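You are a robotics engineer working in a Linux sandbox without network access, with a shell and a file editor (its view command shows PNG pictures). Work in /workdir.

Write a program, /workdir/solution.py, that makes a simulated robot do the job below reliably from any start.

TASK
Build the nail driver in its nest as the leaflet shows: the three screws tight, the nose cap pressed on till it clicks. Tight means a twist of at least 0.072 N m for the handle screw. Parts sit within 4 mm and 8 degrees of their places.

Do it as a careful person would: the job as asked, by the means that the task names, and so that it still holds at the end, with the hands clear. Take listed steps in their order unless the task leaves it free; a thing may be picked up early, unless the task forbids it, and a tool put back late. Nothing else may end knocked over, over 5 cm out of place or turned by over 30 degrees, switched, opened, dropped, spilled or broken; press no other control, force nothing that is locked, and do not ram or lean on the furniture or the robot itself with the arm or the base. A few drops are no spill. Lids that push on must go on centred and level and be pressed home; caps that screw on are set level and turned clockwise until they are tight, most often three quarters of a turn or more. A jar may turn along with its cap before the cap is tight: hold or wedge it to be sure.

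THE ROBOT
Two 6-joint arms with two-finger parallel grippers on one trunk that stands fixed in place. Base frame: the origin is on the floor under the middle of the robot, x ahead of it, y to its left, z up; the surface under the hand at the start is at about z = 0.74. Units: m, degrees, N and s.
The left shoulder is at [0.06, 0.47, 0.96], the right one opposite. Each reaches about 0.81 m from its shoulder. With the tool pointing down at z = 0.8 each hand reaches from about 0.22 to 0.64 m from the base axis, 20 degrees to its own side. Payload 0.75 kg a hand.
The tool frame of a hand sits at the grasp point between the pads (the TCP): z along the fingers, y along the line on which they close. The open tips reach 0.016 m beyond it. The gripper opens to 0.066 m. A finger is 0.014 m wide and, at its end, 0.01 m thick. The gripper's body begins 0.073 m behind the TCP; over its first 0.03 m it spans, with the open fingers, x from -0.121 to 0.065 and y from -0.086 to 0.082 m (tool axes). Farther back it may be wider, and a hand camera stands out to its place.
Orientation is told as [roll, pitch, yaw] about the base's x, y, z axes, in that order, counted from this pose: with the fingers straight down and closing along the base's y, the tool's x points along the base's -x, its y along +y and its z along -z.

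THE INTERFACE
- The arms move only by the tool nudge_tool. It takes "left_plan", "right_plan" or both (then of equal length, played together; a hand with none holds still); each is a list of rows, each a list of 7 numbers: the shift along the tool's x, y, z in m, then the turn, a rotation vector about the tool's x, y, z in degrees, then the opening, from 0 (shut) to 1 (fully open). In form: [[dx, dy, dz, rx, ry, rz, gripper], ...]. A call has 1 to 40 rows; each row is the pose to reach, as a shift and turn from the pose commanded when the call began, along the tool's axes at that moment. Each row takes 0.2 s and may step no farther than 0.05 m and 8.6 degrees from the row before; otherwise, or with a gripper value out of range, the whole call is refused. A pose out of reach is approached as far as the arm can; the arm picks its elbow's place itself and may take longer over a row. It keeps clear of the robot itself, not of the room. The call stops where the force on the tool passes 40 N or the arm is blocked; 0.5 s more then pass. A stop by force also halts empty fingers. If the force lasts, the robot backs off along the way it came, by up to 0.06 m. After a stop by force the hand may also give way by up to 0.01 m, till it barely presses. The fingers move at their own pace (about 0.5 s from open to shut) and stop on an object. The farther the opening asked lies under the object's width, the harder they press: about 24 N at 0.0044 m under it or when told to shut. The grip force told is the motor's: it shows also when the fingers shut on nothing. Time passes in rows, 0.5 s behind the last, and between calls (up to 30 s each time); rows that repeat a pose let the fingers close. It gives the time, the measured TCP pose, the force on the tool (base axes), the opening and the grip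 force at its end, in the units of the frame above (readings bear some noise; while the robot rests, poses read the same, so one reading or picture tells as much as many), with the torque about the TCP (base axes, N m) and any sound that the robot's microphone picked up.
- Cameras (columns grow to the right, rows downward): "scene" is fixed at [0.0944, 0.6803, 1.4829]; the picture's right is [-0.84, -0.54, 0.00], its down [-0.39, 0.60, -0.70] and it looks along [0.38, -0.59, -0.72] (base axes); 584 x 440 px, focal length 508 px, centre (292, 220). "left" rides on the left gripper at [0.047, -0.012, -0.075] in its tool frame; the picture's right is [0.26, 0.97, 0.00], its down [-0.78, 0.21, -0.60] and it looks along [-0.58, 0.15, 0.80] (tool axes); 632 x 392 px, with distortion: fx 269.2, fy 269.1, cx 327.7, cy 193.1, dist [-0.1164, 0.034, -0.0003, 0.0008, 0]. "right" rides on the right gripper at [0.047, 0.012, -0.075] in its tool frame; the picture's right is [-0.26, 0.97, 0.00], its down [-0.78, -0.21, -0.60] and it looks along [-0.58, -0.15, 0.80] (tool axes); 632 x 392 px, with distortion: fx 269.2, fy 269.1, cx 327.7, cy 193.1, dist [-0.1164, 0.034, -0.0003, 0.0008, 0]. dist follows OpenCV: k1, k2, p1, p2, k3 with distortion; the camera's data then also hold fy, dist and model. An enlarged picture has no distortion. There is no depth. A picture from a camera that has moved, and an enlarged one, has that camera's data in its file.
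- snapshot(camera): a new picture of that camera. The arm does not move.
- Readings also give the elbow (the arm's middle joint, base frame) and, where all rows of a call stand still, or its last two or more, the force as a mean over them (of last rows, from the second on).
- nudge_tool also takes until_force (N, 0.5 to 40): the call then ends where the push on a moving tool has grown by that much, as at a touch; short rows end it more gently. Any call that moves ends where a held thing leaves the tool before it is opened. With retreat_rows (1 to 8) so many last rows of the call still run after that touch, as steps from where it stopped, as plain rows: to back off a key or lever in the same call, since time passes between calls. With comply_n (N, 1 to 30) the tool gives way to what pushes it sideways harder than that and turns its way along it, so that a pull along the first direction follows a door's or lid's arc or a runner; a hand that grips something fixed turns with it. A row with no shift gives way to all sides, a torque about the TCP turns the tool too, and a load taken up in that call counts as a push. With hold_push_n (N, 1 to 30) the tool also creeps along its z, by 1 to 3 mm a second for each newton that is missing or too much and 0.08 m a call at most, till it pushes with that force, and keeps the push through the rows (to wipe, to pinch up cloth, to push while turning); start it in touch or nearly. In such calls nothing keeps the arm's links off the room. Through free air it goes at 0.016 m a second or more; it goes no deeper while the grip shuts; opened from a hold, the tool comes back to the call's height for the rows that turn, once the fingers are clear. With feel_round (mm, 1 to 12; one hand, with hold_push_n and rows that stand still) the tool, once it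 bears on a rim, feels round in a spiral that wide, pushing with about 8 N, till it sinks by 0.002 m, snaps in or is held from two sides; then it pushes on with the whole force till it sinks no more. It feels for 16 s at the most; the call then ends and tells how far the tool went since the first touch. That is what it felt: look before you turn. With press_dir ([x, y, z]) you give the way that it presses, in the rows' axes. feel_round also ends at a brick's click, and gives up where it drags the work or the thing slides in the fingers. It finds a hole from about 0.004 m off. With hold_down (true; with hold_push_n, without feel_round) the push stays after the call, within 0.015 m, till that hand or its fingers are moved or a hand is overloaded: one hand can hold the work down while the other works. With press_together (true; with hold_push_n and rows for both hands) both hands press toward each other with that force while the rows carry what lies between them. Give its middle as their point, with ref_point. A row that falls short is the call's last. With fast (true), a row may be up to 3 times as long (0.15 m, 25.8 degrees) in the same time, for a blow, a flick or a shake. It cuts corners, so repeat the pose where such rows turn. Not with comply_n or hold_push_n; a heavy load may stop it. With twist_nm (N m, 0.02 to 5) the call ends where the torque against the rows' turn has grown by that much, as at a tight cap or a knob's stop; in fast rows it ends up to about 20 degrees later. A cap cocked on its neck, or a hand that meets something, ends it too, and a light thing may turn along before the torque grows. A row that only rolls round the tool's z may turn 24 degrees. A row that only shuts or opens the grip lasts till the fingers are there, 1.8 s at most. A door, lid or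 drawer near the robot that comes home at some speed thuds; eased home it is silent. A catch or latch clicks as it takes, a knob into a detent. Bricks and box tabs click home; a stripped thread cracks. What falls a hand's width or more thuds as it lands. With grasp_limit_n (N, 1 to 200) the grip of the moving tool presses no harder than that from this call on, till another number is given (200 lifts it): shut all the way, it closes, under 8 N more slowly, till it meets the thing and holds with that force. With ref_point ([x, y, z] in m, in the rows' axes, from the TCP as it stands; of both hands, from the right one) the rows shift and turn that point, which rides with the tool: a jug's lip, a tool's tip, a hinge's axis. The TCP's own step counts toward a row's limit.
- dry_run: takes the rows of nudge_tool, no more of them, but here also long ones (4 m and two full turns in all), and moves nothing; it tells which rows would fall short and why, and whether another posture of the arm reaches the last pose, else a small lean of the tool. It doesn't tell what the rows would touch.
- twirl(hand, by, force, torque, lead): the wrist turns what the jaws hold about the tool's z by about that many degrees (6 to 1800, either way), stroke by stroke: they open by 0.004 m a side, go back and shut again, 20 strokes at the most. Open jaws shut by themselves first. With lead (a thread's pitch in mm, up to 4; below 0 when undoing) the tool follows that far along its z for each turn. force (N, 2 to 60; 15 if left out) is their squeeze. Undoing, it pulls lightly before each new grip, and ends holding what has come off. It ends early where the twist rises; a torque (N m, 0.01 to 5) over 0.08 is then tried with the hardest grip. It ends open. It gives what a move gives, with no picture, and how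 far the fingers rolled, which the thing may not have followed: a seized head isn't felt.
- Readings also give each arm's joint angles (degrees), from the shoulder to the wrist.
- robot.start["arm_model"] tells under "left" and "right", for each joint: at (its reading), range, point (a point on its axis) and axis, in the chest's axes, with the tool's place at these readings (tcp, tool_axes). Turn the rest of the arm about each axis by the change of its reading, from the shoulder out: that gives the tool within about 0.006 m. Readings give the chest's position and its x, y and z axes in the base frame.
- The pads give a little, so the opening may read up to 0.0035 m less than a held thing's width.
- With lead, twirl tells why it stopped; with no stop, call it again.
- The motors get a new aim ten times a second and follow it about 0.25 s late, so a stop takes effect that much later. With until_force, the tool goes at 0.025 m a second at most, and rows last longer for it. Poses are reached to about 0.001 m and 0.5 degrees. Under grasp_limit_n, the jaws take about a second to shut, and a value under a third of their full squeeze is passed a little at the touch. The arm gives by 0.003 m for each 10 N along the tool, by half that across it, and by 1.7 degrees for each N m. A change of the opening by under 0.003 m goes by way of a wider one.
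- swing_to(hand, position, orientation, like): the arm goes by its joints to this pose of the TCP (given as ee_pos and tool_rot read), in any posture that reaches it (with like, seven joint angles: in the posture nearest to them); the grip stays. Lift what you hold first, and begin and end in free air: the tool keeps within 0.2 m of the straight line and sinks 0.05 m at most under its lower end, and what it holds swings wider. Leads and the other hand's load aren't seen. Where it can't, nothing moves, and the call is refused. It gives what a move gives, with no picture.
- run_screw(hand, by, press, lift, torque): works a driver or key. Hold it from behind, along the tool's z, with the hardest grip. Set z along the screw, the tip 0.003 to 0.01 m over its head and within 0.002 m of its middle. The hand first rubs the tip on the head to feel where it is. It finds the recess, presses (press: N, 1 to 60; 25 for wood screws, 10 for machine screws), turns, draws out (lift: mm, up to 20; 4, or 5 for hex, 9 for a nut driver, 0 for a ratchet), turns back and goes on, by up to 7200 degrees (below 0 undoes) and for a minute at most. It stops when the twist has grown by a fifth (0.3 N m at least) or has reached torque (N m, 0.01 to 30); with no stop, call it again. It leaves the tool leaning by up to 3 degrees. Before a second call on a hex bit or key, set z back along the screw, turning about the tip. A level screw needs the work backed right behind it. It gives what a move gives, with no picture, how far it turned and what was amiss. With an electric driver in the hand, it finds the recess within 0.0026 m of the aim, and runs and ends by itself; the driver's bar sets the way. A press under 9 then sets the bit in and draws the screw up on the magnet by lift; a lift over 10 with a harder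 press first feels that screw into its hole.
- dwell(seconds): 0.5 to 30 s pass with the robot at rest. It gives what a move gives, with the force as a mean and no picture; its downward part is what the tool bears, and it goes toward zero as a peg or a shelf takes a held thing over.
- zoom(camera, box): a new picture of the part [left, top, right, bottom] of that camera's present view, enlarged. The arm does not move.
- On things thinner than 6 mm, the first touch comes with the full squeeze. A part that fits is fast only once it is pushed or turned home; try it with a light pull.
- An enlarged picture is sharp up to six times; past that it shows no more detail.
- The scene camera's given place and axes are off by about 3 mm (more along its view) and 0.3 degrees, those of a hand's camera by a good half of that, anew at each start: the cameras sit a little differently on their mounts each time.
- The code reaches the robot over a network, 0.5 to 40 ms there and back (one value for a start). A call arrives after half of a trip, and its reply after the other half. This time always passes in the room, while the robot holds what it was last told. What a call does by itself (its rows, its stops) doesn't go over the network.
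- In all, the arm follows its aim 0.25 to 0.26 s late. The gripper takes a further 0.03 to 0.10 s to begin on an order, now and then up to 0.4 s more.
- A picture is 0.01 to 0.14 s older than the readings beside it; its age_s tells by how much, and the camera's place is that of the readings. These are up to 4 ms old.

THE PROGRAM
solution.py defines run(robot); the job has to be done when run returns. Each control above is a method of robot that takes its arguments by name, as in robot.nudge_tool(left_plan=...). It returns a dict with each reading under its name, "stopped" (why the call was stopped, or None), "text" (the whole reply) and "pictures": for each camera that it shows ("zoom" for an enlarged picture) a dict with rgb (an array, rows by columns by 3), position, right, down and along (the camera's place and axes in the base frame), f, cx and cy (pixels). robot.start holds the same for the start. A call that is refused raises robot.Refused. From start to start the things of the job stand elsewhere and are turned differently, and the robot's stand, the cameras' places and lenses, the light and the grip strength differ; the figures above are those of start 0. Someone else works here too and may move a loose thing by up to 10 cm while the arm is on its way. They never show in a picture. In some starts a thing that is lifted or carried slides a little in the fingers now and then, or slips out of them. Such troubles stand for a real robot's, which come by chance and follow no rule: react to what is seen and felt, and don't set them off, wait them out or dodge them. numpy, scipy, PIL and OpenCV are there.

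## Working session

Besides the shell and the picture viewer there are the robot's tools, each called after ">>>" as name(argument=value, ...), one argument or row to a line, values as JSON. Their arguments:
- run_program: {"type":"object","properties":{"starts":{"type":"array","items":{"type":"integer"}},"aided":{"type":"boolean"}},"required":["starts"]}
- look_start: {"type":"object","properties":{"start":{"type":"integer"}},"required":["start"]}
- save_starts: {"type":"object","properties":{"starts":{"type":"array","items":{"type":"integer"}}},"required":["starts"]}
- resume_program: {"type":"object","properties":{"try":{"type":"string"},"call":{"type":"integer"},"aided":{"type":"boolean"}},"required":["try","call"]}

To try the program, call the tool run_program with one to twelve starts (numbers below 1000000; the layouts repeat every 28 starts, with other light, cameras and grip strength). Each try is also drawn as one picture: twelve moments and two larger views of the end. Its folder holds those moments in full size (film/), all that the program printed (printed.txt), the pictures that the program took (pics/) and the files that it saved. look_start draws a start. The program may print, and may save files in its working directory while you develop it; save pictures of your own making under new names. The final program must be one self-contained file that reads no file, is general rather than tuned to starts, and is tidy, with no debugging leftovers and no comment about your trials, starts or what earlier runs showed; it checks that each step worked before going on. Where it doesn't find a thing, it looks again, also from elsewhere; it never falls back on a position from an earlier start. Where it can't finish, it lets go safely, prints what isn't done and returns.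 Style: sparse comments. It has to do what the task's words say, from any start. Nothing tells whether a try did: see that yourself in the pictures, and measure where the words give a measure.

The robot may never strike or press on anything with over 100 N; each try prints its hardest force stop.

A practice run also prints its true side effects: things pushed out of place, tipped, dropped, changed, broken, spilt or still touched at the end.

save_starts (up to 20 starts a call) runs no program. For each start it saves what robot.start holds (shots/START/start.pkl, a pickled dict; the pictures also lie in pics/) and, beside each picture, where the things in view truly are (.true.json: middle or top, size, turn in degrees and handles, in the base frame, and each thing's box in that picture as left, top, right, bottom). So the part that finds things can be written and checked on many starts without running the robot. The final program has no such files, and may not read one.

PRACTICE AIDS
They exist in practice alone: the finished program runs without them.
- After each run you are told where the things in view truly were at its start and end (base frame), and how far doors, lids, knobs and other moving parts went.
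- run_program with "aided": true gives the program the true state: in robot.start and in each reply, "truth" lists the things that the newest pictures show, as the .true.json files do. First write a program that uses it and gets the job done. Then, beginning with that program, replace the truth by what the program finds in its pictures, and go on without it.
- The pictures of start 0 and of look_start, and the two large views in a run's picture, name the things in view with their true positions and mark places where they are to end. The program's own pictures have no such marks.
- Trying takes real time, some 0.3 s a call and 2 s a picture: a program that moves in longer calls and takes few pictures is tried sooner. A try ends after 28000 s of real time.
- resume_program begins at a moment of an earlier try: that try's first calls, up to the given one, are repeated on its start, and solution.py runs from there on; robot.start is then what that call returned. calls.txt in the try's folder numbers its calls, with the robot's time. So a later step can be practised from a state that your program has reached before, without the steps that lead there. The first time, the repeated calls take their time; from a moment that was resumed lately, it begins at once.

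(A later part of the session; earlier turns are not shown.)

```bash
cd /workdir; cat src/j_hands.py src/k_driver.py
```

```text
# ---------------------------------------------------------------- moving parts

TIPS = frame(p=TIP * MM)


class Handler(Searcher):
    """Picks parts up and sets them in place, by sight."""

    def drift(self, view, anchors):
        """The correction of the hand's pose that the things in view ask for, and the camera's covariance after it."""
        camera, cov = view.pose, spread(2.5, 0.6)
        for things, reach in ((anchors, 9), (anchors[1:], 1))[:len(anchors)]:
            first = things[0]
            group, T = Group([(t.shape, inv(first.pose) @ t.pose) for t in things]), inv(camera) @ first.pose
            prior = carried(T, cov) + loose(group, first.pose, 0.3, 0.15)
            seen, seen_cov, share = view.track(group, [view.pose @ T], prior, reach)
            show(view, Thing(first.name, group), seen, share)
            if share > 0.45:
                T = inv(view.pose) @ seen
                camera, cov = first.pose @ inv(T), carried(inv(T), seen_cov)
        return camera @ inv(view.pose), cov

    def watch(self, arm, part, pose, anchors, margin):
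        """A view of a part, with the drift of that camera's hand and its covariance."""
        points, lead = apply(pose, part.shape.corners), apply(pose, part.lead)
        if part is self.driver:
            drift = self.drift(self.view(arm, lead[None], 45), anchors) if anchors else (np.eye(4), spread(2.5, 0.6))
            return self.view(arm, points[points[:, 2] > lead[2] + 0.08], 15), *drift
        view = self.view(arm, points[norm(points - lead, axis=1) < 0.1] if arm is self.watcher else points, margin)
        return view, *self.drift(view, anchors)

    def locate(self, arm, anchors=(), doubt=1.0):
        """Updates how the part lies in the fingers; gives the correction of the hand's pose."""
        part, hand = arm.held, arm.pose
        own, drift, own_cov = self.watch(arm, part, hand @ arm.hold, anchors, 30)
        if self.watcher:
            side, side_drift, side_cov = self.watch(self.watcher, part, hand @ arm.hold, anchors, 35)
            there = inv(side_drift) @ drift
        fits = []
        for pivot, doubt, cost in ((0, doubt, 0), (0, 2, 0.07), *[(a, 1, 0.12) for a in (-12, 12, -24, 24)]):
            pose, *poses = [hand @ TIPS @ turn(Y, pivot + a * doubt) @ inv(TIPS) @ arm.hold for a in (0, -4, 4, -8, 8)]
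            cov = carried(inv(TIPS) @ arm.hold, spread(np.array([2, 0.5, 2]) * doubt, np.array([1.5, 4, 1.5]) * doubt))
            seen, seen_cov, share = own.track(part.shape, [pose, *poses], cov, 3 * doubt)
            shares = [share]
            if share > 0.45:
                pose, cov = seen, 2 * seen_cov
            true = drift @ pose
            if self.watcher:
                both = cov + carried(inv(own.pose) @ pose, own_cov)
                total = both + carried(inv(side.pose) @ there @ pose, side_cov)
                seen, _, share = side.track(part.shape, [there @ pose], total, 1 + 3 * doubt)
                shares.append(share)
                if share > 0.45:
                    pull = np.linalg.solve(total, untwist(inv(there @ pose) @ seen))
                    pose, true = pose @ twist(cov @ pull), true @ twist(both @ pull)
            fits.append((np.mean(shares) - cost, pose, true, shares))
            if min(shares) - cost > 0.58:
                break
        _, pose, true, shares = max(fits, key=lambda fit: fit[0])
        show(own, part, pose, shares[0])
        if self.watcher: show(side, part, inv(side_drift) @ true, shares[1])
        DEV['held'] = np.array(shares), untwist(inv(hand @ TIPS) @ pose @ inv(arm.hold) @ TIPS) / U6
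        arm.hold = inv(hand) @ pose
        return true @ inv(pose)

    def sight(self, arm, part):
        """Takes a close look at a part that is about to be picked; None if it is not there."""
        view = self.view(arm, apply(part.pose, part.shape.corners), 45 if part.cradled else 25)
        if part.cradled:
            drift = self.drift(view, [self.board])[0]
            poses, reach = [inv(drift) @ part.pose], 3
            cov = spread([1, 0.7, 0.5], [0.1, 0.5, 0.7])
        else:
            poses, reach = turned(part.shape, part.pose, (0, -5, 5)), 8
            cov = loose(part.shape, part.pose, 4, 4) + unsure(view, part.pose, 0.7, 0.2)
        seen, _, share = view.track(part.shape, poses, cov, reach)
        show(view, part, seen, share)
        log('sight', part.name, '%.2f' % share, untwist(inv(part.pose) @ seen) / U6)
        return seen if share > 0.4 else None

    def pick(self, part, move, lift=25):
        """Takes a part up; gives the pose in which it lay."""
        arm, grasp, stance = move.arm, move.grasp, move.pick
        arm.opening = grasp.width + 2 * stance.gap
        terrain, way = self.terrain(), way_out(stance.tool)
        height = next((h for h in range(35, 200, 5) if terrain.flight_lift(arm, raised(stance.tool, h, way)) < 0), 200)
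        self.travel(arm, raised(stance.tool, height, way))
        seen = self.sight(arm, part)
        if seen is None:
            raise Lost(part)
        pose = rested(part.shape, part.pose, seen)
        tool = pose @ stance.spin @ grasp.pose
        arm.go(raised(tool, 16, way), 1.2)
        if part.name == 'button spring':
            arm.go(raised(tool, 6, way), 0.8)
            arm.grip(13)
            arm.go(raised(tool, -4.5), step=0.003, free=False)
        else:
            arm.go(tool, 1.2, 0.005)
        miss = arm.miss(tool)
        arm.grip(0)
        log('pick miss', miss, 'width %.1f' % arm.width)
        if not grasp.width - 5 < arm.width < grasp.width + 2:
            arm.grip(grasp.width + 2 * stance.gap)
            arm.go(raised(tool, height, way))
            raise Lost(part)
        hold = inv(arm.pose) @ pose @ stance.spin
        hold = shift(y=-(hold @ grasp.pose)[1, 3] / MM) @ hold
        arm.take(part, hold)
        part.pose, part.cradled = None, False
        arm.go(raised(arm.pose, lift))
        if part.name != 'screw':
            self.locate(arm)
            log('lifted', *DEV['held'])
        return pose

    def align(self, arm, target, anchors, back, within=0.9):
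        """Brings the held part to a pose by sight; gives the way from true poses to the hand's own there."""
        for _ in range(5):
            arm.go(back @ target @ inv(arm.hold), within)
            back = inv(self.locate(arm, anchors, 0.5))
            miss = arm.miss(back @ target @ inv(arm.hold))
            log('align', miss @ self.nest.pose[:3, :3], *DEV['held'])
            if norm(miss * (1, 1, 0.4)) < within:
                break
        return back

    def release(self, arm, pose, gap=3):
        part, way = arm.held, way_out(arm.pose)
        arm.let_go(gap)
        part.pose = pose
        if self.watcher: show(self.view(self.watcher, apply(pose, part.shape.corners), 35), part, pose, arm.width)
        arm.go(raised(arm.pose, 35, way), step=0.007)

    def advance(self, arm, target, anchors, back, way):
        """Moves the held part on to a pose, and rubs it in if it catches; gives how many mm short it stays."""
        part = arm.held
        arm.go(back @ target @ inv(arm.hold), step=0.004, free=False)
        for rubs in range(1 if part.name == 'screw' else 3):
            if rubs:
                arm.rub(raised(back @ target, -3, way) @ inv(arm.hold), way)
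            back = inv(self.locate(arm, anchors, 1 if rubs else 0.5))
            short = (apply(arm.pose @ arm.hold, part.shape.corners) - apply(back @ target, part.shape.corners)) @ way / MM
            log('step', rubs, arm.miss(back @ target @ inv(arm.hold)) @ self.nest.pose[:3, :3], 'high %.1f %.1f' % (short.min(), short.max()), *DEV['held'], off(part))
            if short.max() < part.slack:
                break
        return short, back

    def insert(self, arm, route, anchors, way):
        """Takes the held part along a route, starting over where it stays caught; tells whether it got to the end."""
        back = inv(self.locate(arm, anchors))
        log('over', self.watcher and self.watcher.name, *DEV['held'])
        for _ in range(8):
            back = self.align(arm, route[0], anchors, back)
            for target in route[1:]:
                short, back = self.advance(arm, target, anchors, back, way)
                if short.max() > arm.held.slack:
                    arm.go(raised(arm.pose, (route[0] - target)[:3, 3] @ way / MM - short.min(), way))
                    break
            else:
                return True
        return False

    def set_down(self, part, move, pose):
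        """Stands the held part on a level place."""
        arm, pose = move.arm, pose @ move.places[0].spin
        tools = [raised(pose, h) @ inv(arm.hold) for h in (20, 0, 40)]
        self.travel(arm, tools[0])
        with self.watching(arm, apply(pose, part.lead) + np.outer((12, 25), Z * MM), tools):
            if self.watcher or part.name != 'screw':
                self.locate(arm)
                log('set down', *DEV['held'])
            arm.go(raised(pose, 5) @ inv(arm.hold), 1.0)
            arm.go(raised(pose, -1.5) @ inv(arm.hold), step=0.002, free=False)
            log('set down', arm.miss(pose @ inv(arm.hold)))
            self.release(arm, rested(part.shape, pose, arm.pose @ arm.hold))

    def check(self, views, part, anchors):
        """Where a part that was just let go lies, in its place or on top of it; None if it is not seen."""
        middle, drifts, fits = frame(p=part.shape.middle), [self.drift(view, anchors) for view in views], []
        known = self.nest.pose[:3, :3]
        for k, (up, tilt) in enumerate([(0, 0 * X), (8, 0 * X)] + [(6, a * s) for a in (known[:, 0], known[:, 1], Z) for s in (-14, 14)]):
            pose = raised(frame(p=part.middle) @ turn(tilt, 1) @ frame(p=-part.middle) @ part.pose, up)
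            cov, shares = carried(inv(middle), spread(2, 5 if k else 3)), []
            for view, (drift, camera_cov) in zip(views, drifts):
                prior = cov + carried(inv(view.pose) @ inv(drift) @ pose, camera_cov)
                seen, seen_cov, share = view.track(part.shape, [inv(drift) @ pose], prior, 5 if not any(s > 0.45 for s in shares) else 3)
                shares.append(share)
                if share > 0.45:
                    pose, cov = drift @ seen, 2 * seen_cov
            fits.append((np.mean(shares) - 0.1 * bool(k), pose, shares, k))
            if min(shares) > 0.65 and not k:
                break
        _, pose, shares, k = max(fits, key=lambda fit: fit[0])
        for v, d, s in zip(views, drifts, shares): show(v, part, inv(d[0]) @ pose, s)
        log('check', part.name, k, np.array(shares), np.array([f[0] for f in fits]), untwist(inv(part.pose @ middle) @ pose @ middle) / U6, off(part))
        return pose if max(shares) > 0.5 else None

    def astray(self, part, pose):
        """Whether a part that is seen at a pose is out of its place."""
        axes = np.eye(3) if part.axis is None else [part.axis]
        miss = (apply(pose, part.shape.middle) - part.middle) / MM
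        tilt = max(angle(pose[:3, :3] @ axis, part.pose[:3, :3] @ axis) for axis in axes)
        return norm(miss[:2]) > 4 or miss[2] > 1 + part.slack / 1.3 or tilt > (2 if part in self.halves else 9)

    def rise(self, arm, screw):
        """How many mm a screw's head stands over its seat; None if it is not seen over its hole."""
        half, fits = self.halves[0], []
        seat, known, screw.pose = half.pose @ screw.home, screw.pose, None
        view = self.view(arm, seat[None, :3, 3], 40)
        drift, camera_cov = self.drift(view, [self.nest, half])
        screw.pose = known
        for height in np.arange(0, 11, 2.5):
            pose = inv(drift) @ raised(seat, height)
            cov = spread([0.5, 0.5, 1.5], 1) + carried(inv(view.pose) @ pose, camera_cov)
            seen, _, share = view.track(HEAD, [pose], cov, 1.5)
            fits.append((share, (inv(seat) @ drift @ seen)[:3, 3] / MM, seen))
        share, place, seen = max(fits, key=lambda fit: fit[0])
        show(view, Thing('head', HEAD), seen, share)
        log('rise', arm.name, '%.2f' % share, place, off(screw))
        return place[2] if share > 0.5 and norm(place[:2]) < 2 else None

# ---------------------------------------------------------------- the screwdriver

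class Driving(Handler):
    """Works the electric screwdriver, which runs while its bit is pressed down."""

    def peck(self, arm, recess, slack):
        """Sets the bit down on a recess; tells whether it went in."""
        tool = recess @ inv(arm.hold)
        arm.go(raised(tool, -2.5), step=0.003, free=False)
        miss = arm.miss(tool)
        log('peck', miss, bit())
        return norm(miss[:2]) < 2 + slack and -1.4 - slack < miss[2] < 2.5 + slack

    def run_down(self, arm):
        """Runs the screw down and lets the bit ratchet on it; tells whether the bit stayed in the recess."""
        tool = arm.pose
        for force, seconds in ((6, 1.4), (7, 4.4), (10, 2)):
            reply = arm.push(-Z, force, seconds)
            miss = arm.miss(tool)
            log('press', force, miss, bit(), said(reply), reply[arm.name + '_moment'])
            if norm(miss[:2]) > 3.5:
                return False
        return True

    def tighten(self, arm, screw, spin):
        half = self.halves[0]
        seat, anchors = half.pose @ screw.home @ spin, [self.nest, half]
        tools = [raised(seat, h) @ inv(arm.hold) for h in (22, 2, 50)]
        self.travel(arm, tools[0])
        with self.watching(arm, seat[:3, 3] + np.outer((11, 20, 92, 122), Z * MM), tools):
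            height, driven = RESTING, False
            for attempt in range(14):
                seen = self.rise(self.watcher or arm, screw)
                height = seen if seen is not None else 0 if driven else height
                screw.pose = raised(half.pose @ screw.home, height)
                if driven and height < 1.5:
                    screw.tight = True
                    return
                slack = min(0.15 * attempt, 1)
                recess = frame(p=np.r_[self.random.normal(size=2) * slack * MM, 0]) @ raised(seat, height + RECESS)
                back = self.align(arm, raised(recess, 6.5), anchors, inv(self.locate(arm, anchors)), 1.1)
                log('aim', self.watcher and self.watcher.name, apply(inv(back) @ arm.pose @ arm.hold, np.zeros(3)) / MM - seat[:3, 3] / MM, bit())
                driven = self.peck(arm, back @ recess, slack) and self.run_down(arm)
                arm.go(raised(arm.pose, 9 + (height if driven else 0)))
        raise Failed('a screw would not tighten')

    def put_back(self, arm):
        """Feels for the hole in the block with the bit, and lowers the screwdriver into it."""
        home = self.rack.pose
        self.travel(arm, raised(home, 75) @ inv(arm.hold))
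        for attempt in range(30):
            if attempt % 8 == 0:
                self.locate(arm, doubt=0.5)
            aside = rot(Z * 2.4 * attempt) @ X * 1.3 * np.sqrt(attempt) * MM
            tool = frame(p=aside) @ home @ inv(arm.hold)
            arm.go(raised(tool, 67), 1.2)
            arm.go(raised(tool, 51), step=0.004, free=False)
            log('put back', arm.miss(raised(tool, 60)), *DEV['held'], bit())
            if arm.miss(raised(tool, 60))[2] > 5:
                arm.go(raised(arm.pose, (home[2, 3] - (arm.pose @ arm.hold)[2, 3]) / MM), step=0.006, free=False)
                log('put back', arm.miss(tool), bit())
                return self.release(arm, home, 9)
        raise Failed('the screwdriver would not go back into its block')

    def drive(self):
        driver, half = self.driver, self.halves[0]
        screws = [screw for screw in self.screws if not screw.tight]
        move = plan(self.arms, driver, driver.grasps, [raised(half.pose @ s.home, 9) for s in screws], self.terrain(driver))
        if move is None:
            raise Failed('the screwdriver is out of reach')
        self.rack.pose = self.pick(driver, move, 85)
        for screw, place in zip(screws, move.places):
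            self.tighten(move.arm, screw, place.spin)
        self.put_back(move.arm)
        return True
```

```bash
cd /workdir; cat src/d_arm.py src/i_plan.py
```

```text
# ---------------------------------------------------------------- arms

UPPER, FORE, HAND, SPAN = np.array([0.06, 0, 0.3]), 0.3, 0.2, 66.0
STRETCH = 0.598
LOWEST = np.array([-170, -100, 5, -170, 12, -170]) * DEG
HIGHEST = np.array([170, 69, 172, 170, 122, 170]) * DEG
GIVE = np.array([0.2, 0.4, 0.22, 1.4, 0.6, 3.3])
NOTICED = np.array([0.05, 0.06, 0.1, 0.15, 0.12, 0.25]) * DEG
DOWN = np.diag([-1.0, 1, -1])


TIP = np.array([2.9, 0, 17.15])


def fingers(width):
    solids = []
    for s in (-1, 1):
        def cut(z, xs, ys):
            return [(x, s * (width / 2 + y), z) for x in xs for y in ys]
        solids += [Solid(cut(TIP[2], (-2.06, 7.93), (0.1, 1.94)) + cut(-20, (-15, 15.5), (3.6, 17.9)), DARK),
                   Solid(cut(-19, (-15, 15.5), (3, 17.9)) + cut(-38, (-22, 22), (4, 24))
                         + cut(-47, (-26, 29), (5, 24)) + cut(-73, (-26, 29), (5, 24)))]
    return Shape(solids)


PALM = Shape([block((-22, 22), (-86, 86), (-103, -72)), block((20, 66), (-24, 24), (-94, -69)),
              Solid([(x, y, z) for x, z in ((-106, -94), (-121, -118), (-80, -142), (-30, -135), (-30, -85))
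                     for y in (-26, 26)]),
              block((-34, 34), (-34, 34), (-235, -100))])
FINGER_POINTS = np.vstack([s.cloud(step * MM) for s, step in zip(fingers(0).solids, (2, 6, 2, 6))])
PALM_POINTS = PALM.cloud(12)
OPEN = fingers(SPAN)
HAND_POINTS = np.vstack([PALM.cloud(22), OPEN.cloud(15)])
FOREARM_POINTS = Shape([block((-30, 30), (-30, 30), (-200, 30))]).cloud(15)


class Lost(Failed):
    """A part is not where it was thought to be, or has left the fingers."""


class Arm:
    """One arm. Its joints sag and stick, so each command leads the wanted angles by a learned amount."""

    def __init__(self, robot, name):
        self.robot, self.name = robot, name
        self.side = s = 1 if name == 'right' else -1
        self.shoulder = np.array([0.06, -s * 0.47, 0.96])
        axes = np.array([[-s * .2562, .9666, 0], [-.7756, -s * .2058, -.5966], [-.5767, -s * .1527, .8025]])
        self.mount = frame(rot(rotvec(axes.T)), (0.0471, s * 0.0126, -0.075))
        self.offsets = np.zeros(6)
        self.learned = np.zeros((3, 6))
        self.opening, self.load = SPAN, 0.0
        self.held = self.hold = self.held_width = None
        self.aim = None
        self.read(robot.start)

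    def read(self, reply):
        self.angles = np.delete(reply[self.name + '_joint angles'], 2) * DEG
        self.width = reply[self.name + '_grip_width'] / MM
        return reply

    @property
    def joints(self):
        return self.angles + self.offsets

    @property
    def pose(self):
        return self.forward(self.joints)

    def links(self, q):
        waist = rot(Z * self.side * q[0])
        fore = waist @ rot(Y * (q[1] + q[2]))
        return waist @ rot(Y * q[1]), fore, fore @ rot(Z * self.side * q[3]) @ rot(Y * q[4]) @ rot(Z * self.side * q[5])

    def forward(self, q):
        upper, fore, tool = self.links(q)
        return frame(tool, self.shoulder + upper @ UPPER + FORE * fore[:, 2] + HAND * tool[:, 2])

    def forearm(self, T):
        return frame(self.links(self.inverse(T))[1], T[:3, 3] - HAND * T[:3, 2])

    def body(self, T):
        """Points on the hand, the forearm and what is held."""
        return np.vstack([apply(T, HAND_POINTS), apply(self.forearm(T), FOREARM_POINTS)]
                         + ([apply(T @ self.hold, self.held.points)] if self.held else []))

    def stretch(self, T):
        return norm(T[..., :3, 3] - HAND * T[..., :3, 2] - self.shoulder, axis=-1)

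    def inverse(self, T):
        """The joint angles for a pose, or for the nearest one within reach."""
        wrist = T[:3, 3] - HAND * T[:3, 2] - self.shoulder
        upper, bend = norm(UPPER), np.arctan2(UPPER[0], UPPER[2])
        elbow = np.arccos((min(norm(wrist), STRETCH + 0.003) ** 2 - upper ** 2 - FORE ** 2) / (2 * upper * FORE))
        lift = np.arccos(unit(wrist)[2]) - np.arctan2(FORE * np.sin(elbow), upper + FORE * np.cos(elbow)) - bend
        waist = np.arctan2(wrist[1], wrist[0])
        M = (rot(Z * waist) @ rot(Y * (lift + elbow + bend))).T @ T[:3, :3]
        return np.array([self.side * waist, lift, elbow + bend, self.side * np.arctan2(M[1, 2], M[0, 2]),
                         np.arccos(np.clip(M[2, 2], -1, 1)), self.side * np.arctan2(M[2, 1], -M[2, 0])])

    def reaches(self, T, margin=0):
        if not 0.16 < self.stretch(T) < STRETCH:
            return False
        q = self.inverse(T) - self.offsets
        return bool((np.minimum(q - LOWEST, HIGHEST - q) > margin * DEG * np.array([1, 0.2, 1, 1, 1, 1])).all())

    def strain(self, T):
        """How awkward tool poses are; infinite out of reach."""
        stretch, lean = self.stretch(T), np.arccos(np.clip(-T[..., 2, 2], -1, 1)) / DEG
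        cost = (lean / 30) ** 2 + (np.maximum(stretch - 0.55, 0) / 0.04) ** 2
        return np.where((stretch < STRETCH - 0.005) & (lean < 75), cost, np.inf)

    def lead(self, q, way, force=np.zeros(3)):
        """How far the command must lie beyond the joints to move them this way (0: to stay) against a force."""
        upper, fore, tool = self.links(q)
        axes = np.array([self.side * Z, upper[:, 1], upper[:, 1], self.side * fore[:, 2],
                         fore @ rot(Z * self.side * q[3]) @ Y, self.side * tool[:, 2]])
        levers = HAND * tool[:, 2] + np.outer([1, 1, 1, 0, 0, 0], FORE * fore[:, 2])
        levers[:2] += upper @ UPPER
        torque = np.sum(axes * np.cross(levers, force + self.load * Z), axis=1)
        out = np.sin(q[1] + 0.2) - 0.7
        sag = np.r_[0, -1.42 - 1.1 * out, -0.25, 0.5 * axes[3:] @ np.cross(tool[:, 2], Z)]
        friction = np.array([0.16, 1.2 + 0.6 * out, 0.5, 0.17, 0.3, 0.3])
        return (sag + way * friction + GIVE * torque) * DEG + self.learned[np.int32(way), np.arange(6)]

    def settle(self):
        """Makes the commanded pose known, without moving."""
        self.aim = self.angles + self.lead(self.joints, np.zeros(6))
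        T = self.forward(self.aim)
        self.read(self.robot.swing_to(
            hand=self.name, position=T[:3, 3].tolist(),
            orientation=Rotation.from_matrix(T[:3, :3] @ DOWN).as_euler('xyz', degrees=True).tolist()))

    def play(self, aims, **options):
        """Sends commanded joint angles, as rows short enough for the robot."""
        steps, last = [], self.aim
        for q in aims:
            d = untwist(inv(self.forward(last)) @ self.forward(q))
            n = int(max(norm(d[:3]) / 0.045, norm(d[3:]) / (7.8 * DEG))) + 1
            steps += [last + (q - last) * (k + 1) / n for k in range(n)]
            last = q
        for first in range(0, len(steps), 40):
            back = inv(self.forward(self.aim))
            rows = [untwist(back @ self.forward(q)) for q in steps[first:first + 40]]
            plan = [[*d[:3], *d[3:] / DEG, self.opening / SPAN] for d in rows]
            reply = self.read(self.robot.nudge_tool(**{self.name + '_plan': plan}, **options))
            self.aim = steps[first:first + 40][-1]
            if reply['stopped'] or 'out of reach' in reply['text'] or 'would meet' in reply['text']:
                log('STOP', reply['stopped'], reply['text'][-400:])
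                self.settle()
                break
        if self.held and self.width < self.held_width - 3:
            part, self.held, self.load = self.held, None, 0.0
            raise Lost(part)
        return reply

    def follow(self, path, force=None, seconds=0.4, free=True):
        """Moves along a list of joint angles, ends with a push if asked, and rests with the joints unstrained."""
        aims, way, anchor = [], np.zeros(6), self.joints
        for q in path:
            moved = abs(q - anchor) > NOTICED
            way = np.where(moved, np.sign(q - anchor), way)
            if not aims:
                aims.append(anchor + self.lead(anchor, way))
            anchor = np.where(moved, q, anchor)
            aims.append(q + self.lead(q, way))
        if force is not None:
            aims += [q + self.lead(q, way, force * t) for t in (0.25, 0.5, 0.75, 1)]
        aims += aims[-1:] * round(seconds / 0.2) + [q + self.lead(q, np.zeros(6))]
        reply = self.play(np.array(aims) - self.offsets)
        if free and force is None and not reply['stopped']:
            miss = np.clip(q - self.joints, -0.5 * DEG, 0.5 * DEG) * abs(way)
            self.learned[np.int32(way), np.arange(6)] += 0.25 * miss
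            self.learned[0] = self.learned[1:].mean(axis=0)
        return reply

    def straight(self, goal, step=0.012, start=None):
        start = self.pose if start is None else start
        move, spin = goal[:3, 3] - start[:3, 3], rotvec(goal[:3, :3] @ start[:3, :3].T)
        n = int(max(norm(move) / step, norm(spin) / (5 * DEG))) + 1
        return [self.inverse(frame(rot(spin * t) @ start[:3, :3], start[:3, 3] + move * t))
                for t in np.arange(1, n + 1) / n]

    def sweep(self, goal, start=None):
        """A path by the joints, with the hand's height changing evenly."""
        start = self.pose if start is None else start
        a, b = self.inverse(start), self.inverse(goal)
        n = int(max(norm(goal[:3, 3] - start[:3, 3]) / 0.03, abs(b - a).max() / (6 * DEG))) + 1
        path = []
        for t in np.arange(1, n + 1) / n:
            T = self.forward(a + (b - a) * t)
            T[2, 3] = max(T[2, 3], start[2, 3] + (goal[2, 3] - start[2, 3]) * t)
            path.append(self.inverse(T))
        return path

    def miss(self, goal):
        """How far, in mm, the fingertips or the held part's leading point are from where this pose puts them."""
        point = apply(self.hold, self.held.lead) if self.held else TIP * MM
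        return (apply(goal, point) - apply(self.pose, point)) / MM

    def go(self, goal, within=None, step=0.012, free=True):
        """Goes straight to a pose; with `within` (mm), corrects until it is that near."""
        self.follow(self.straight(goal, step), free=free)
        for _ in range(4 if within else 0):
            if norm(self.miss(goal) * (1, 1, 0.6)) < within:
                break
            self.follow(self.straight(goal))

    def rub(self, goal, axis, radius=5):
        """Circles round a pose, across an axis, so that what is held can slip into its place."""
        ring = circle(np.zeros(3), radius * MM, axis, 8)
        sizes = np.interp(range(34), (0, 22, 33), (0.2, 1, 0))
        self.follow([self.inverse(frame(p=size * ring[k % 8]) @ goal) for k, size in enumerate(sizes)], free=False)

    def push(self, way, force, seconds):
        """Presses on what the hand touches, and eases off again."""
        return self.follow([self.inverse(frame(p=5 * MM * way) @ self.pose)], force * way, seconds)

    def grip(self, opening, **options):
        self.opening = float(np.clip(opening, 0, SPAN))
        return self.play([self.aim] * 3, **options)

    def take(self, part, hold):
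        self.held, self.hold, self.held_width, self.load = part, hold, self.width, part.weight

    def let_go(self, gap):
        self.held, self.load = None, 0.0
        self.grip(self.held_width + 2 + gap)

    def picture(self, box):
        return self.robot.zoom(camera=self.name, box=[int(v) for v in box])['pictures']['zoom']

# ---------------------------------------------------------------- choosing grasps

Stance = namedtuple('Stance', 'cost tool spin gap lift')
Move = namedtuple('Move', 'cost arm grasp pick places')


def way_out(T):
    """The steepest direction in which the fingers can leave what is between them."""
    return unit(Z - T[2, 1] * T[:3, 1])


def stance(arm, pose, spins, grasp, terrain, gaps, drop=0.0):
    """The easiest way for an arm to have a part in this grasp at this pose, or up to `drop` mm over it."""
    tools = pose @ spins @ grasp.pose
    costs, best = arm.strain(tools), None
    for k in np.argsort(costs)[:np.isfinite(costs).sum()]:
        if best and best.cost < costs[k]:
            break
        T = tools[k]
        if not (arm.reaches(T, 4) and arm.reaches(raised(T, 45), 2)):
            continue
        for gap in gaps:
            lift = max(terrain.finger_lift(raised(T, h, way_out(T)), grasp.width + 2 * gap) for h in (0, 8, 20)) + 1
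            cost = costs[k] + 0.3 * (gaps[0] - gap) + 0.25 * max(lift, 0)
            if lift <= drop and (not best or cost < best.cost) and terrain.body_lift(arm, raised(T, max(lift, 0))) < 0:
                best = Stance(cost, T, spins[k], gap, max(lift, 0))
    return best


def estimates(arm, grasps, pose, spins, picking):
    """For each grasp, the least strain of holding a part at this pose."""
    tools = np.array([g.skew @ g.pose if picking else g.pose for g in grasps])
    return arm.strain((pose @ spins)[:, None] @ tools).min(axis=0)


def ranked(arms, part, grasps, pose, goals):
    """(least cost, arm, grasp) for all ways to take a part from a pose to goals, the easiest first."""
    options = []
    for arm in arms:
        least = estimates(arm, grasps, pose, part.spins, True)
        least += sum(estimates(arm, grasps, goal, part.plays, False) for goal in goals)
        options += [(cost + g.cost, arm, g) for cost, g in zip(least, grasps)]
    return sorted(options, key=lambda o: o[0])


def plan(arms, part, grasps, goals, terrain):
    """The easiest way to take a part from where it lies and hold it at each of the goals, or None."""
    best, limit = None, np.inf
    for least, arm, grasp in ranked(arms, part, grasps, part.pose, goals):
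        if least >= limit:
            break
        gaps = (min(6, (SPAN - grasp.width) / 2), 3) if grasp.skew is STRAIGHT else (10,)
        stances = [stance(arm, part.pose, part.spins @ grasp.skew, grasp, terrain, gaps)]
        for goal in goals:
            stances.append(stances[-1] and stance(arm, goal, part.plays, grasp, terrain, (3,), part.drop))
        if stances[-1] and grasp.cost + sum(s.cost for s in stances) < limit:
            limit = grasp.cost + sum(s.cost for s in stances)
            best = Move(limit, arm, grasp, stances[0], stances[1:])
    return best
```

```bash
cd /workdir; cat src/e_parts.py src/a_geom.py
```

```text
# ---------------------------------------------------------------- the things
# The nest's frame: x from the handle's rear to its nose, z up from the plate, the grip toward -y.

HALF = 17
HOLES = [(9.3, -6), (132.1, -28), (25.3, -93.8)]
PEGS = [(9.3, 10), (117, -28)]
PINS = [(-5.4, 0), (30, 25.4), (120, 25.4), (155.4, 14.5), (155.4, -14.5), (85, -25.4), (3.6, -86), (46.4, -86)]
BOLTS = [(85, -105.5), (186.4, -105.5), (186.4, -51.5)]
POCKETS = [(41.1, 61.8), (66, 74.7), (79, 105.7), (109.8, 132.1), (136.3, 143)]
NEST = Shape([block((-17, 202.7), (-121.9, 36.1), (-1.2, -0.9), GREY), block((186.5, 199), (-15.5, 15.5), (0, 13))]
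             + [lathe([(0, 4.8), (7, 4.8), (11.3, 2.9)], DARK, Z, (x, y, 0)) for x, y in PINS]
             + [lathe([(0, 7), (4, 7)], None, Z, (x, y, 0)) for x, y in BOLTS], surfaces=1)
BOARD = Shape([block((-120, 120), (-56, 56), (0, 8), ANY)]
              + [block((x - 5, x + 5), (14, 41), (8, 18)) for x in (-100, -24)]
              + [block((x - a, x + a), (y - b, y + b), (8, 10.4)) for x, y, a, b in (
                  (-83, -32, 22, 10), (-4, -32, 18, 10), (51, -32, 7, 11), (96, -32, 6, 8), (87, 27.5, 17, 11))], surfaces=1)
SOCKETS = [(-48, 0), (-8, 0), (32, 0)]
STAND = Shape([block((-74.7, 74.7), (-24, 24), (0, 21), ANY)], [Rim(circle((*at, 21.5), 3), look=DARK) for at in SOCKETS])
RACK = Shape([block((-38, 38), (-34.5, 126.5), (-6, 60), ANY),
              lathe([(86, 12), (169, 15), (175, 14), (183, 10)], GOLD, Z, (0, 90, 0))])
LEAFLET = Shape([Solid([(x, y, z) for x, z in ((-1, 0), (154, 280), (200, 0)) for y in (-210, 210)])],
                [Rim([(45, 210, 85), (0, 210, 5), (0, -210, 5), (45, -210, 85)], (-.87, 0, .5), GREY, False)])


def shell(height, bevels):
    return [slab(xs, ys, (0, height), radii, bevels, RED) for xs, ys, radii in (
        ((0, 149.7), (-19.9, 19.9), (5.5, 4.5, 4.5, 5.5)), ((9, 41), (-104.7, 0), (7.3, 7.3, 0, 0)),
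        ((109.7, 140.7), (-36.8, 0), (6.2, 6.2, 0, 0)))]


def pegged_half():
    sides = [[(18.2, 0), (18.2, 11.2), (32.9, 11.2), (32.9, 9.2), (41.1, 9.2)]]
    sides += [[(a, 9.2), (a, 16.8), (b, 16.8), (b, 9.2)] for a, b in POCKETS]
    lines = [np.array(line)[::-s] * (1, s) for line in sides for s in (1, -1)]
    slot = np.array([(41, 10.4), (37.9, 10.4), (37.9, 16.8), (29.1, 16.8), (29.1, 4.8), (12, 4.8)])
    lines.append(np.vstack([slot, slot[::-1] * (1, -1)]) + (0, -39.9))
    lines.append([(12.2, -83.6), (37.9, -83.6), (37.9, -59.9), (12.2, -59.9), (12.2, -83.6)])
    rims = [Rim(level(line, HALF), look=DARK, closed=False) for line in lines]
    rims += [Rim(circle((*at, HALF), 2.7), look=DARK) for at in HOLES]
    pegs = [lathe([(HALF, 2.4), (HALF + 5, 2)], None, Z, (*at, 0)) for at in PEGS]
    return Shape(shell(HALF, (3, 0)) + pegs, rims, [block(xs, (-16.8, 16.8), (0, 7)) for xs in POCKETS])


CLOSED = Shape(shell(2 * HALF, (3, 3)), [Rim(circle((*at, 2 * HALF), 3.1), look=DARK) for at in HOLES])
HEAD = Shape([lathe([(0, 4.4), (2.6, 4.4), (4, 3.5)], METAL, Z)], [Rim(circle((0, 0, 4), 2.9))])
RESTING, RECESS = 4.8, 2.0


def rod(look, *steps):
    """A turned part from (start, end, radius) steps."""
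    return Shape([lathe([(a, r - 0.7), (a + 0.7, r), (b - 0.7, r), (b, r - 0.7)], look) for a, b, r in steps])


def spring(length, radius, pitch):
    return Shape([lathe([(-length / 2, radius), (length / 2, radius)], STEEL)], grain=pitch)


# A grasp's skew is how the part turns as the fingers shut on it.
STRAIGHT = np.eye(4)
Grasp = namedtuple('Grasp', 'pose width cost skew', defaults=[STRAIGHT])


def pinches(at, across, width, depth, cost=0.0, leans=range(-45, 46, 5)):
    """Grasps round a point, with the fingers' lowest corner `depth` mm below it."""
    grasps = []
    for y, lean in itertools.product((across, -across), leans):
        R = rot(y * lean * DEG) @ np.c_[np.cross(Z, y), y, -Z]
        slope = -R[2, 0]
        along = np.clip(7 * slope, -3.5, 3.5)
        p = at - R @ (TIP + along * X) - Z * (depth - slope * (5 * np.sign(slope) - along))
        grasps.append(Grasp(frame(R, p * MM), width, cost))
    return grasps


class Thing:
    """Something on the table; its pose is None while unknown."""

    def __init__(self, name, shape):
        self.name, self.shape, self.pose = name, shape, None
        self.relief = None, []

    @property
    def middle(self):
        return apply(self.pose, self.shape.middle)


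class Part(Thing):
    """A loose part. It belongs at `home`, gets there by `route` (mm along the nest and up) and may fall `drop` mm.

    It looks alike when turned about `axis`, if it has one.
    """

    def __init__(self, name, shape, home, grasps, route, drop=1.0, axis=None, weight=0.0, cradle=None):
        super().__init__(name, shape)
        self.home, self.grasps, self.route, self.drop = shift(*home), grasps, route, drop
        self.axis, self.weight, self.cradle, self.spares = axis, weight, cradle, list(grasps)
        self.spins = self.plays = np.array([np.eye(4)] if axis is None else [turn(axis, a) for a in range(0, 360, 5)])
        self.points, self.lead = shape.cloud(6), shape.middle
        self.fitted, self.cradled, self.sought = False, cradle is not None, False
        self.look = next((s.look for s in shape.solids if s.look), DARK)
        self.rests, self.slack = [(np.eye(4), range(0, 360, 12))], 3.0


def make_parts():
    def half(name, shape, z):
        grasps = pinches((58, 0, HALF), Y, 40, 10) + pinches((70, 0, HALF), Y, 40, 10, 0.1)
        grasps += pinches((98, 0, HALF), Y, 40, 10, 0.6) + pinches((25, -66, HALF), X, 32, 10, 1.5)
        grasps += pinches((125, -8.5, HALF), Y, 57, 10, 3) + pinches((25, -98, HALF), X, 32, 10, 3)
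        part = Part(name, shape, (0, 0, z), grasps, [(0, 16), (0, 0)], weight=0.7)
        part.slack = 1.3
        for a in (-24, -12, 12, 24):
            skew = shift(64) @ turn(Z, a) @ shift(-64)
            part.spares += [g._replace(skew=skew) for g in pinches((64, 0, HALF), Y, 40, 10, 1 + abs(a) / 24)]
        return part

    def round_part(name, shape, home, width, holds, route, drop, cradle, weight=0.0):
        grasps = sum((pinches((x, 0, 0), Y, width, depth, cost) for x, depth, cost in holds), [])
        return Part(name, shape, (*home, HALF), grasps, route, drop, X, weight, shift(*cradle))

    drilled = Shape(shell(HALF, (0, 3)), [Rim(circle((*at, HALF), 3.1), look=DARK) for at in HOLES])
    buffer = Shape([lathe([(-7, 9.8), (-5.8, 11), (5.8, 11), (7, 9.8)], METAL)])
    tee = [(11.1, 9.6), (-5.7, 9.6), (-5.7, 15.5), (-11.8, 15.5)]
    button = Shape([slab((-12, -5.5), (-15.7, 15.7), (-7, 7), [0.8] * 4, (0.5, 0.5), BLACK),
                    slab((-8, 11.3), (-9.8, 9.8), (-7, 7), [0.8] * 4, (0.5, 0.5), BLACK)],
                   [Rim([(x, s * y, s * 7) for x, y in tee + [(x, -y) for x, y in tee[::-1]]], s * Z, BLACK) for s in (1, -1)])
    screw = Shape([lathe([(-24.9, 1.7), (-24.1, 2.3), (0, 2.3)], METAL, Z), *HEAD.solids], HEAD.rims)
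    cross = np.vstack([apply(turn(Z, a), [(5.1, -1.2, 220), (5.1, 1.2, 220), (1.2, 1.2, 220)]) for a in (0, 90, 180, 270)])
    pads = [Rim([(s * 20.7, s * y, z) for y, z in ((-12.9, 126), (12.9, 126), (12.9, 190), (-12.9, 190))], s * X, PAD)
            for s in (1, -1)]
    driver = Shape([slab((-20.7, 20.7), (-20.7, 20.7), (112.3, 220), [6.4] * 4, (5.6, 5.6), GREEN),
                    block((-3.6, 3.6), (-30.5, -10), (98.5, 105.5), RED), block((-3.6, 3.6), (10, 21), (98.5, 105.5)),
                    lathe([(86, 7), (94, 14.2), (112.3, 14.2)], DARK, Z), lathe([(0, 1), (7, 3), (86, 3.4)], None, Z)],
                   [Rim(cross, look=LIGHT), *pads])
    screw_grasps = pinches((0, 0, 1), Y, 9, 4, 0, range(-45, 1, 5))
    screw_grasps += [Grasp(turn(Y, -90) @ g.pose, 9, 1.0) for g in pinches((1, 0, 0), Y, 9, 3, 0, (30, 35, 40)) if g.pose[0, 2] < 0]
    parts = [
        half('pegged half', pegged_half(), 0),
        round_part('tube', rod(METAL, (-67.5, 24, 8.5), (-55.7, -50.1, 12.9), (0, 67.5, 6.8)), (192.5, 0), 17,
               [(-18, 5, 0), (-12, 5, 0.1), (0, 5, 0.5), (14, 5, 1)], [(0, 14), (0, 0)], 2, (-37.5, 27.5, 22), 1.3),
        round_part('buffer', buffer, (25.5, 0), 22, [(0, 2, 0)], [(2, 13), (2, 7), (-1, 7), (-0.5, 2)], 6.5, (51, -32, 19)),
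        round_part('ram', rod(GOLD, (-26.5, 17.4, 8.75), (0, 26.5, 3.8)), (97, 0), 17.5,
               [(-4, 4.5, 0), (-4, 2.5, 0.3), (-9, 3, 0.6), (1, 3, 0.6)], [(-5, 12), (-5, 0), (2, 0)], 6, (-78, -32, 17), 0.9),
        round_part('ram spring', spring(35, 8.6, 5.2), (51.7, 0), 18,
               [(0, 4.5, 0), (0, 2.5, 0.3), (-4, 3, 0.5), (4, 3, 0.5)], [(0, 21), (0, 13), (0, 0)], 6, (-4, -32, 17)),
        round_part('button spring', spring(15.5, 4.4, 2.7), (20.8, -39.9), 9, [(0, 1, 0)], [(2, 10), (2, 3.5)], 5, (96, -32, 12.5)),
        Part('button', button, (42.8, -39.9, HALF),
             pinches((5, 0, 7), Y, 20, 6) + pinches((3, 0, 7), Y, 20, 5, 0.2) + pinches((-9, 0, 7), Y, 32, 5, 0.6),
             [(4, 15), (4, 9), (0, 9), (0, 0)], 2),
        half('drilled half', drilled, HALF),
        *[Part('screw', screw, (*at, 2 * HALF), screw_grasps, [(0, 28), (0, 21.5), (0, 11)], 12, Z) for at in HOLES],
        round_part('cap', rod(METAL, (-17, 17, 11)), (258, 0), 22, [(4, 4, 0), (0, 4, 0.3)], [(27, 0), (12, 0)], 0, (87, 27.5, 19)),
        Part('driver', driver, (0, 0, 0), pinches((0, 0, 142), Y, 41, 4, 0, (60, 65, 70)), [], weight=2.5),
    ]
    parts[-2].lead = -17 * MM * X
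    parts[6].spares += pinches((-0.3, 0, 7), X, 23.3, 8, 0.3)
    parts[-1].plays, parts[-1].lead = parts[-3].spins, np.zeros(3)
    for part in parts:
        if part.name == 'screw':
            part.lead, part.tight = -25 * MM * Z, False
            part.rests = [(np.eye(4), [0]), (turn(Y, 85.5), range(0, 360, 20))]
    return parts
"""Builds the nail driver in its nest, guided by the hand cameras."""
import itertools
from collections import namedtuple
from contextlib import contextmanager

import cv2
import numpy as np
from scipy.optimize import least_squares
from scipy.spatial import ConvexHull, cKDTree
from scipy.spatial.transform import Rotation

MM = 0.001
DEG = np.pi / 180
TABLE = 0.74
PLATE = 0.006
X, Y, Z = np.eye(3)
inv = np.linalg.inv
norm = np.linalg.norm


class Failed(Exception):
    """A step did not work."""


# ---------------------------------------------------------------- geometry

def rot(v):
    return cv2.Rodrigues(np.asarray(v, float))[0]


def rotvec(R):
    return Rotation.from_matrix(R).as_rotvec()


def frame(R=np.eye(3), p=(0, 0, 0)):
    T = np.eye(4)
    T[:3, :3], T[:3, 3] = R, p
    return T


def shift(x=0.0, y=0.0, z=0.0):
    """A shift given in mm."""
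    return frame(p=np.array([x, y, z]) * MM)


def turn(axis, degrees):
    return frame(rot(np.asarray(axis) * degrees * DEG))


def flat(x, y, z, yaw):
    return frame(rot(Z * yaw), (x, y, z))


def twist(d):
    return frame(rot(d[3:]), d[:3])


def untwist(T):
    return np.r_[T[:3, 3], rotvec(T[:3, :3])]


def apply(T, P):
    return np.asarray(P) @ T[:3, :3].T + T[:3, 3]


def unit(v):
    return v / np.sqrt(np.sum(v * v, axis=-1, keepdims=True) + 1e-24)


def heading(T):
    return np.arctan2(T[1, 0], T[0, 0])


def angle(a, b):
    return np.arccos(np.clip(unit(a) @ unit(b), -1, 1)) / DEG


def spread(move, tilt):
    """Covariance of a pose from its deviations in mm and degrees."""
    return np.diag(np.r_[np.ones(3) * move * MM, np.ones(3) * tilt * DEG] ** 2 + 1e-14)


def carried(T, cov):
    """The covariance of a pose's error, as felt in a frame T that rides with it."""
    R, A = T[:3, :3].T, np.zeros((6, 6))
    A[:3, :3] = A[3:, 3:] = R
    A[:3, 3:] = R @ np.cross(np.eye(3), T[:3, 3]).T
    return A @ cov @ A.T
```

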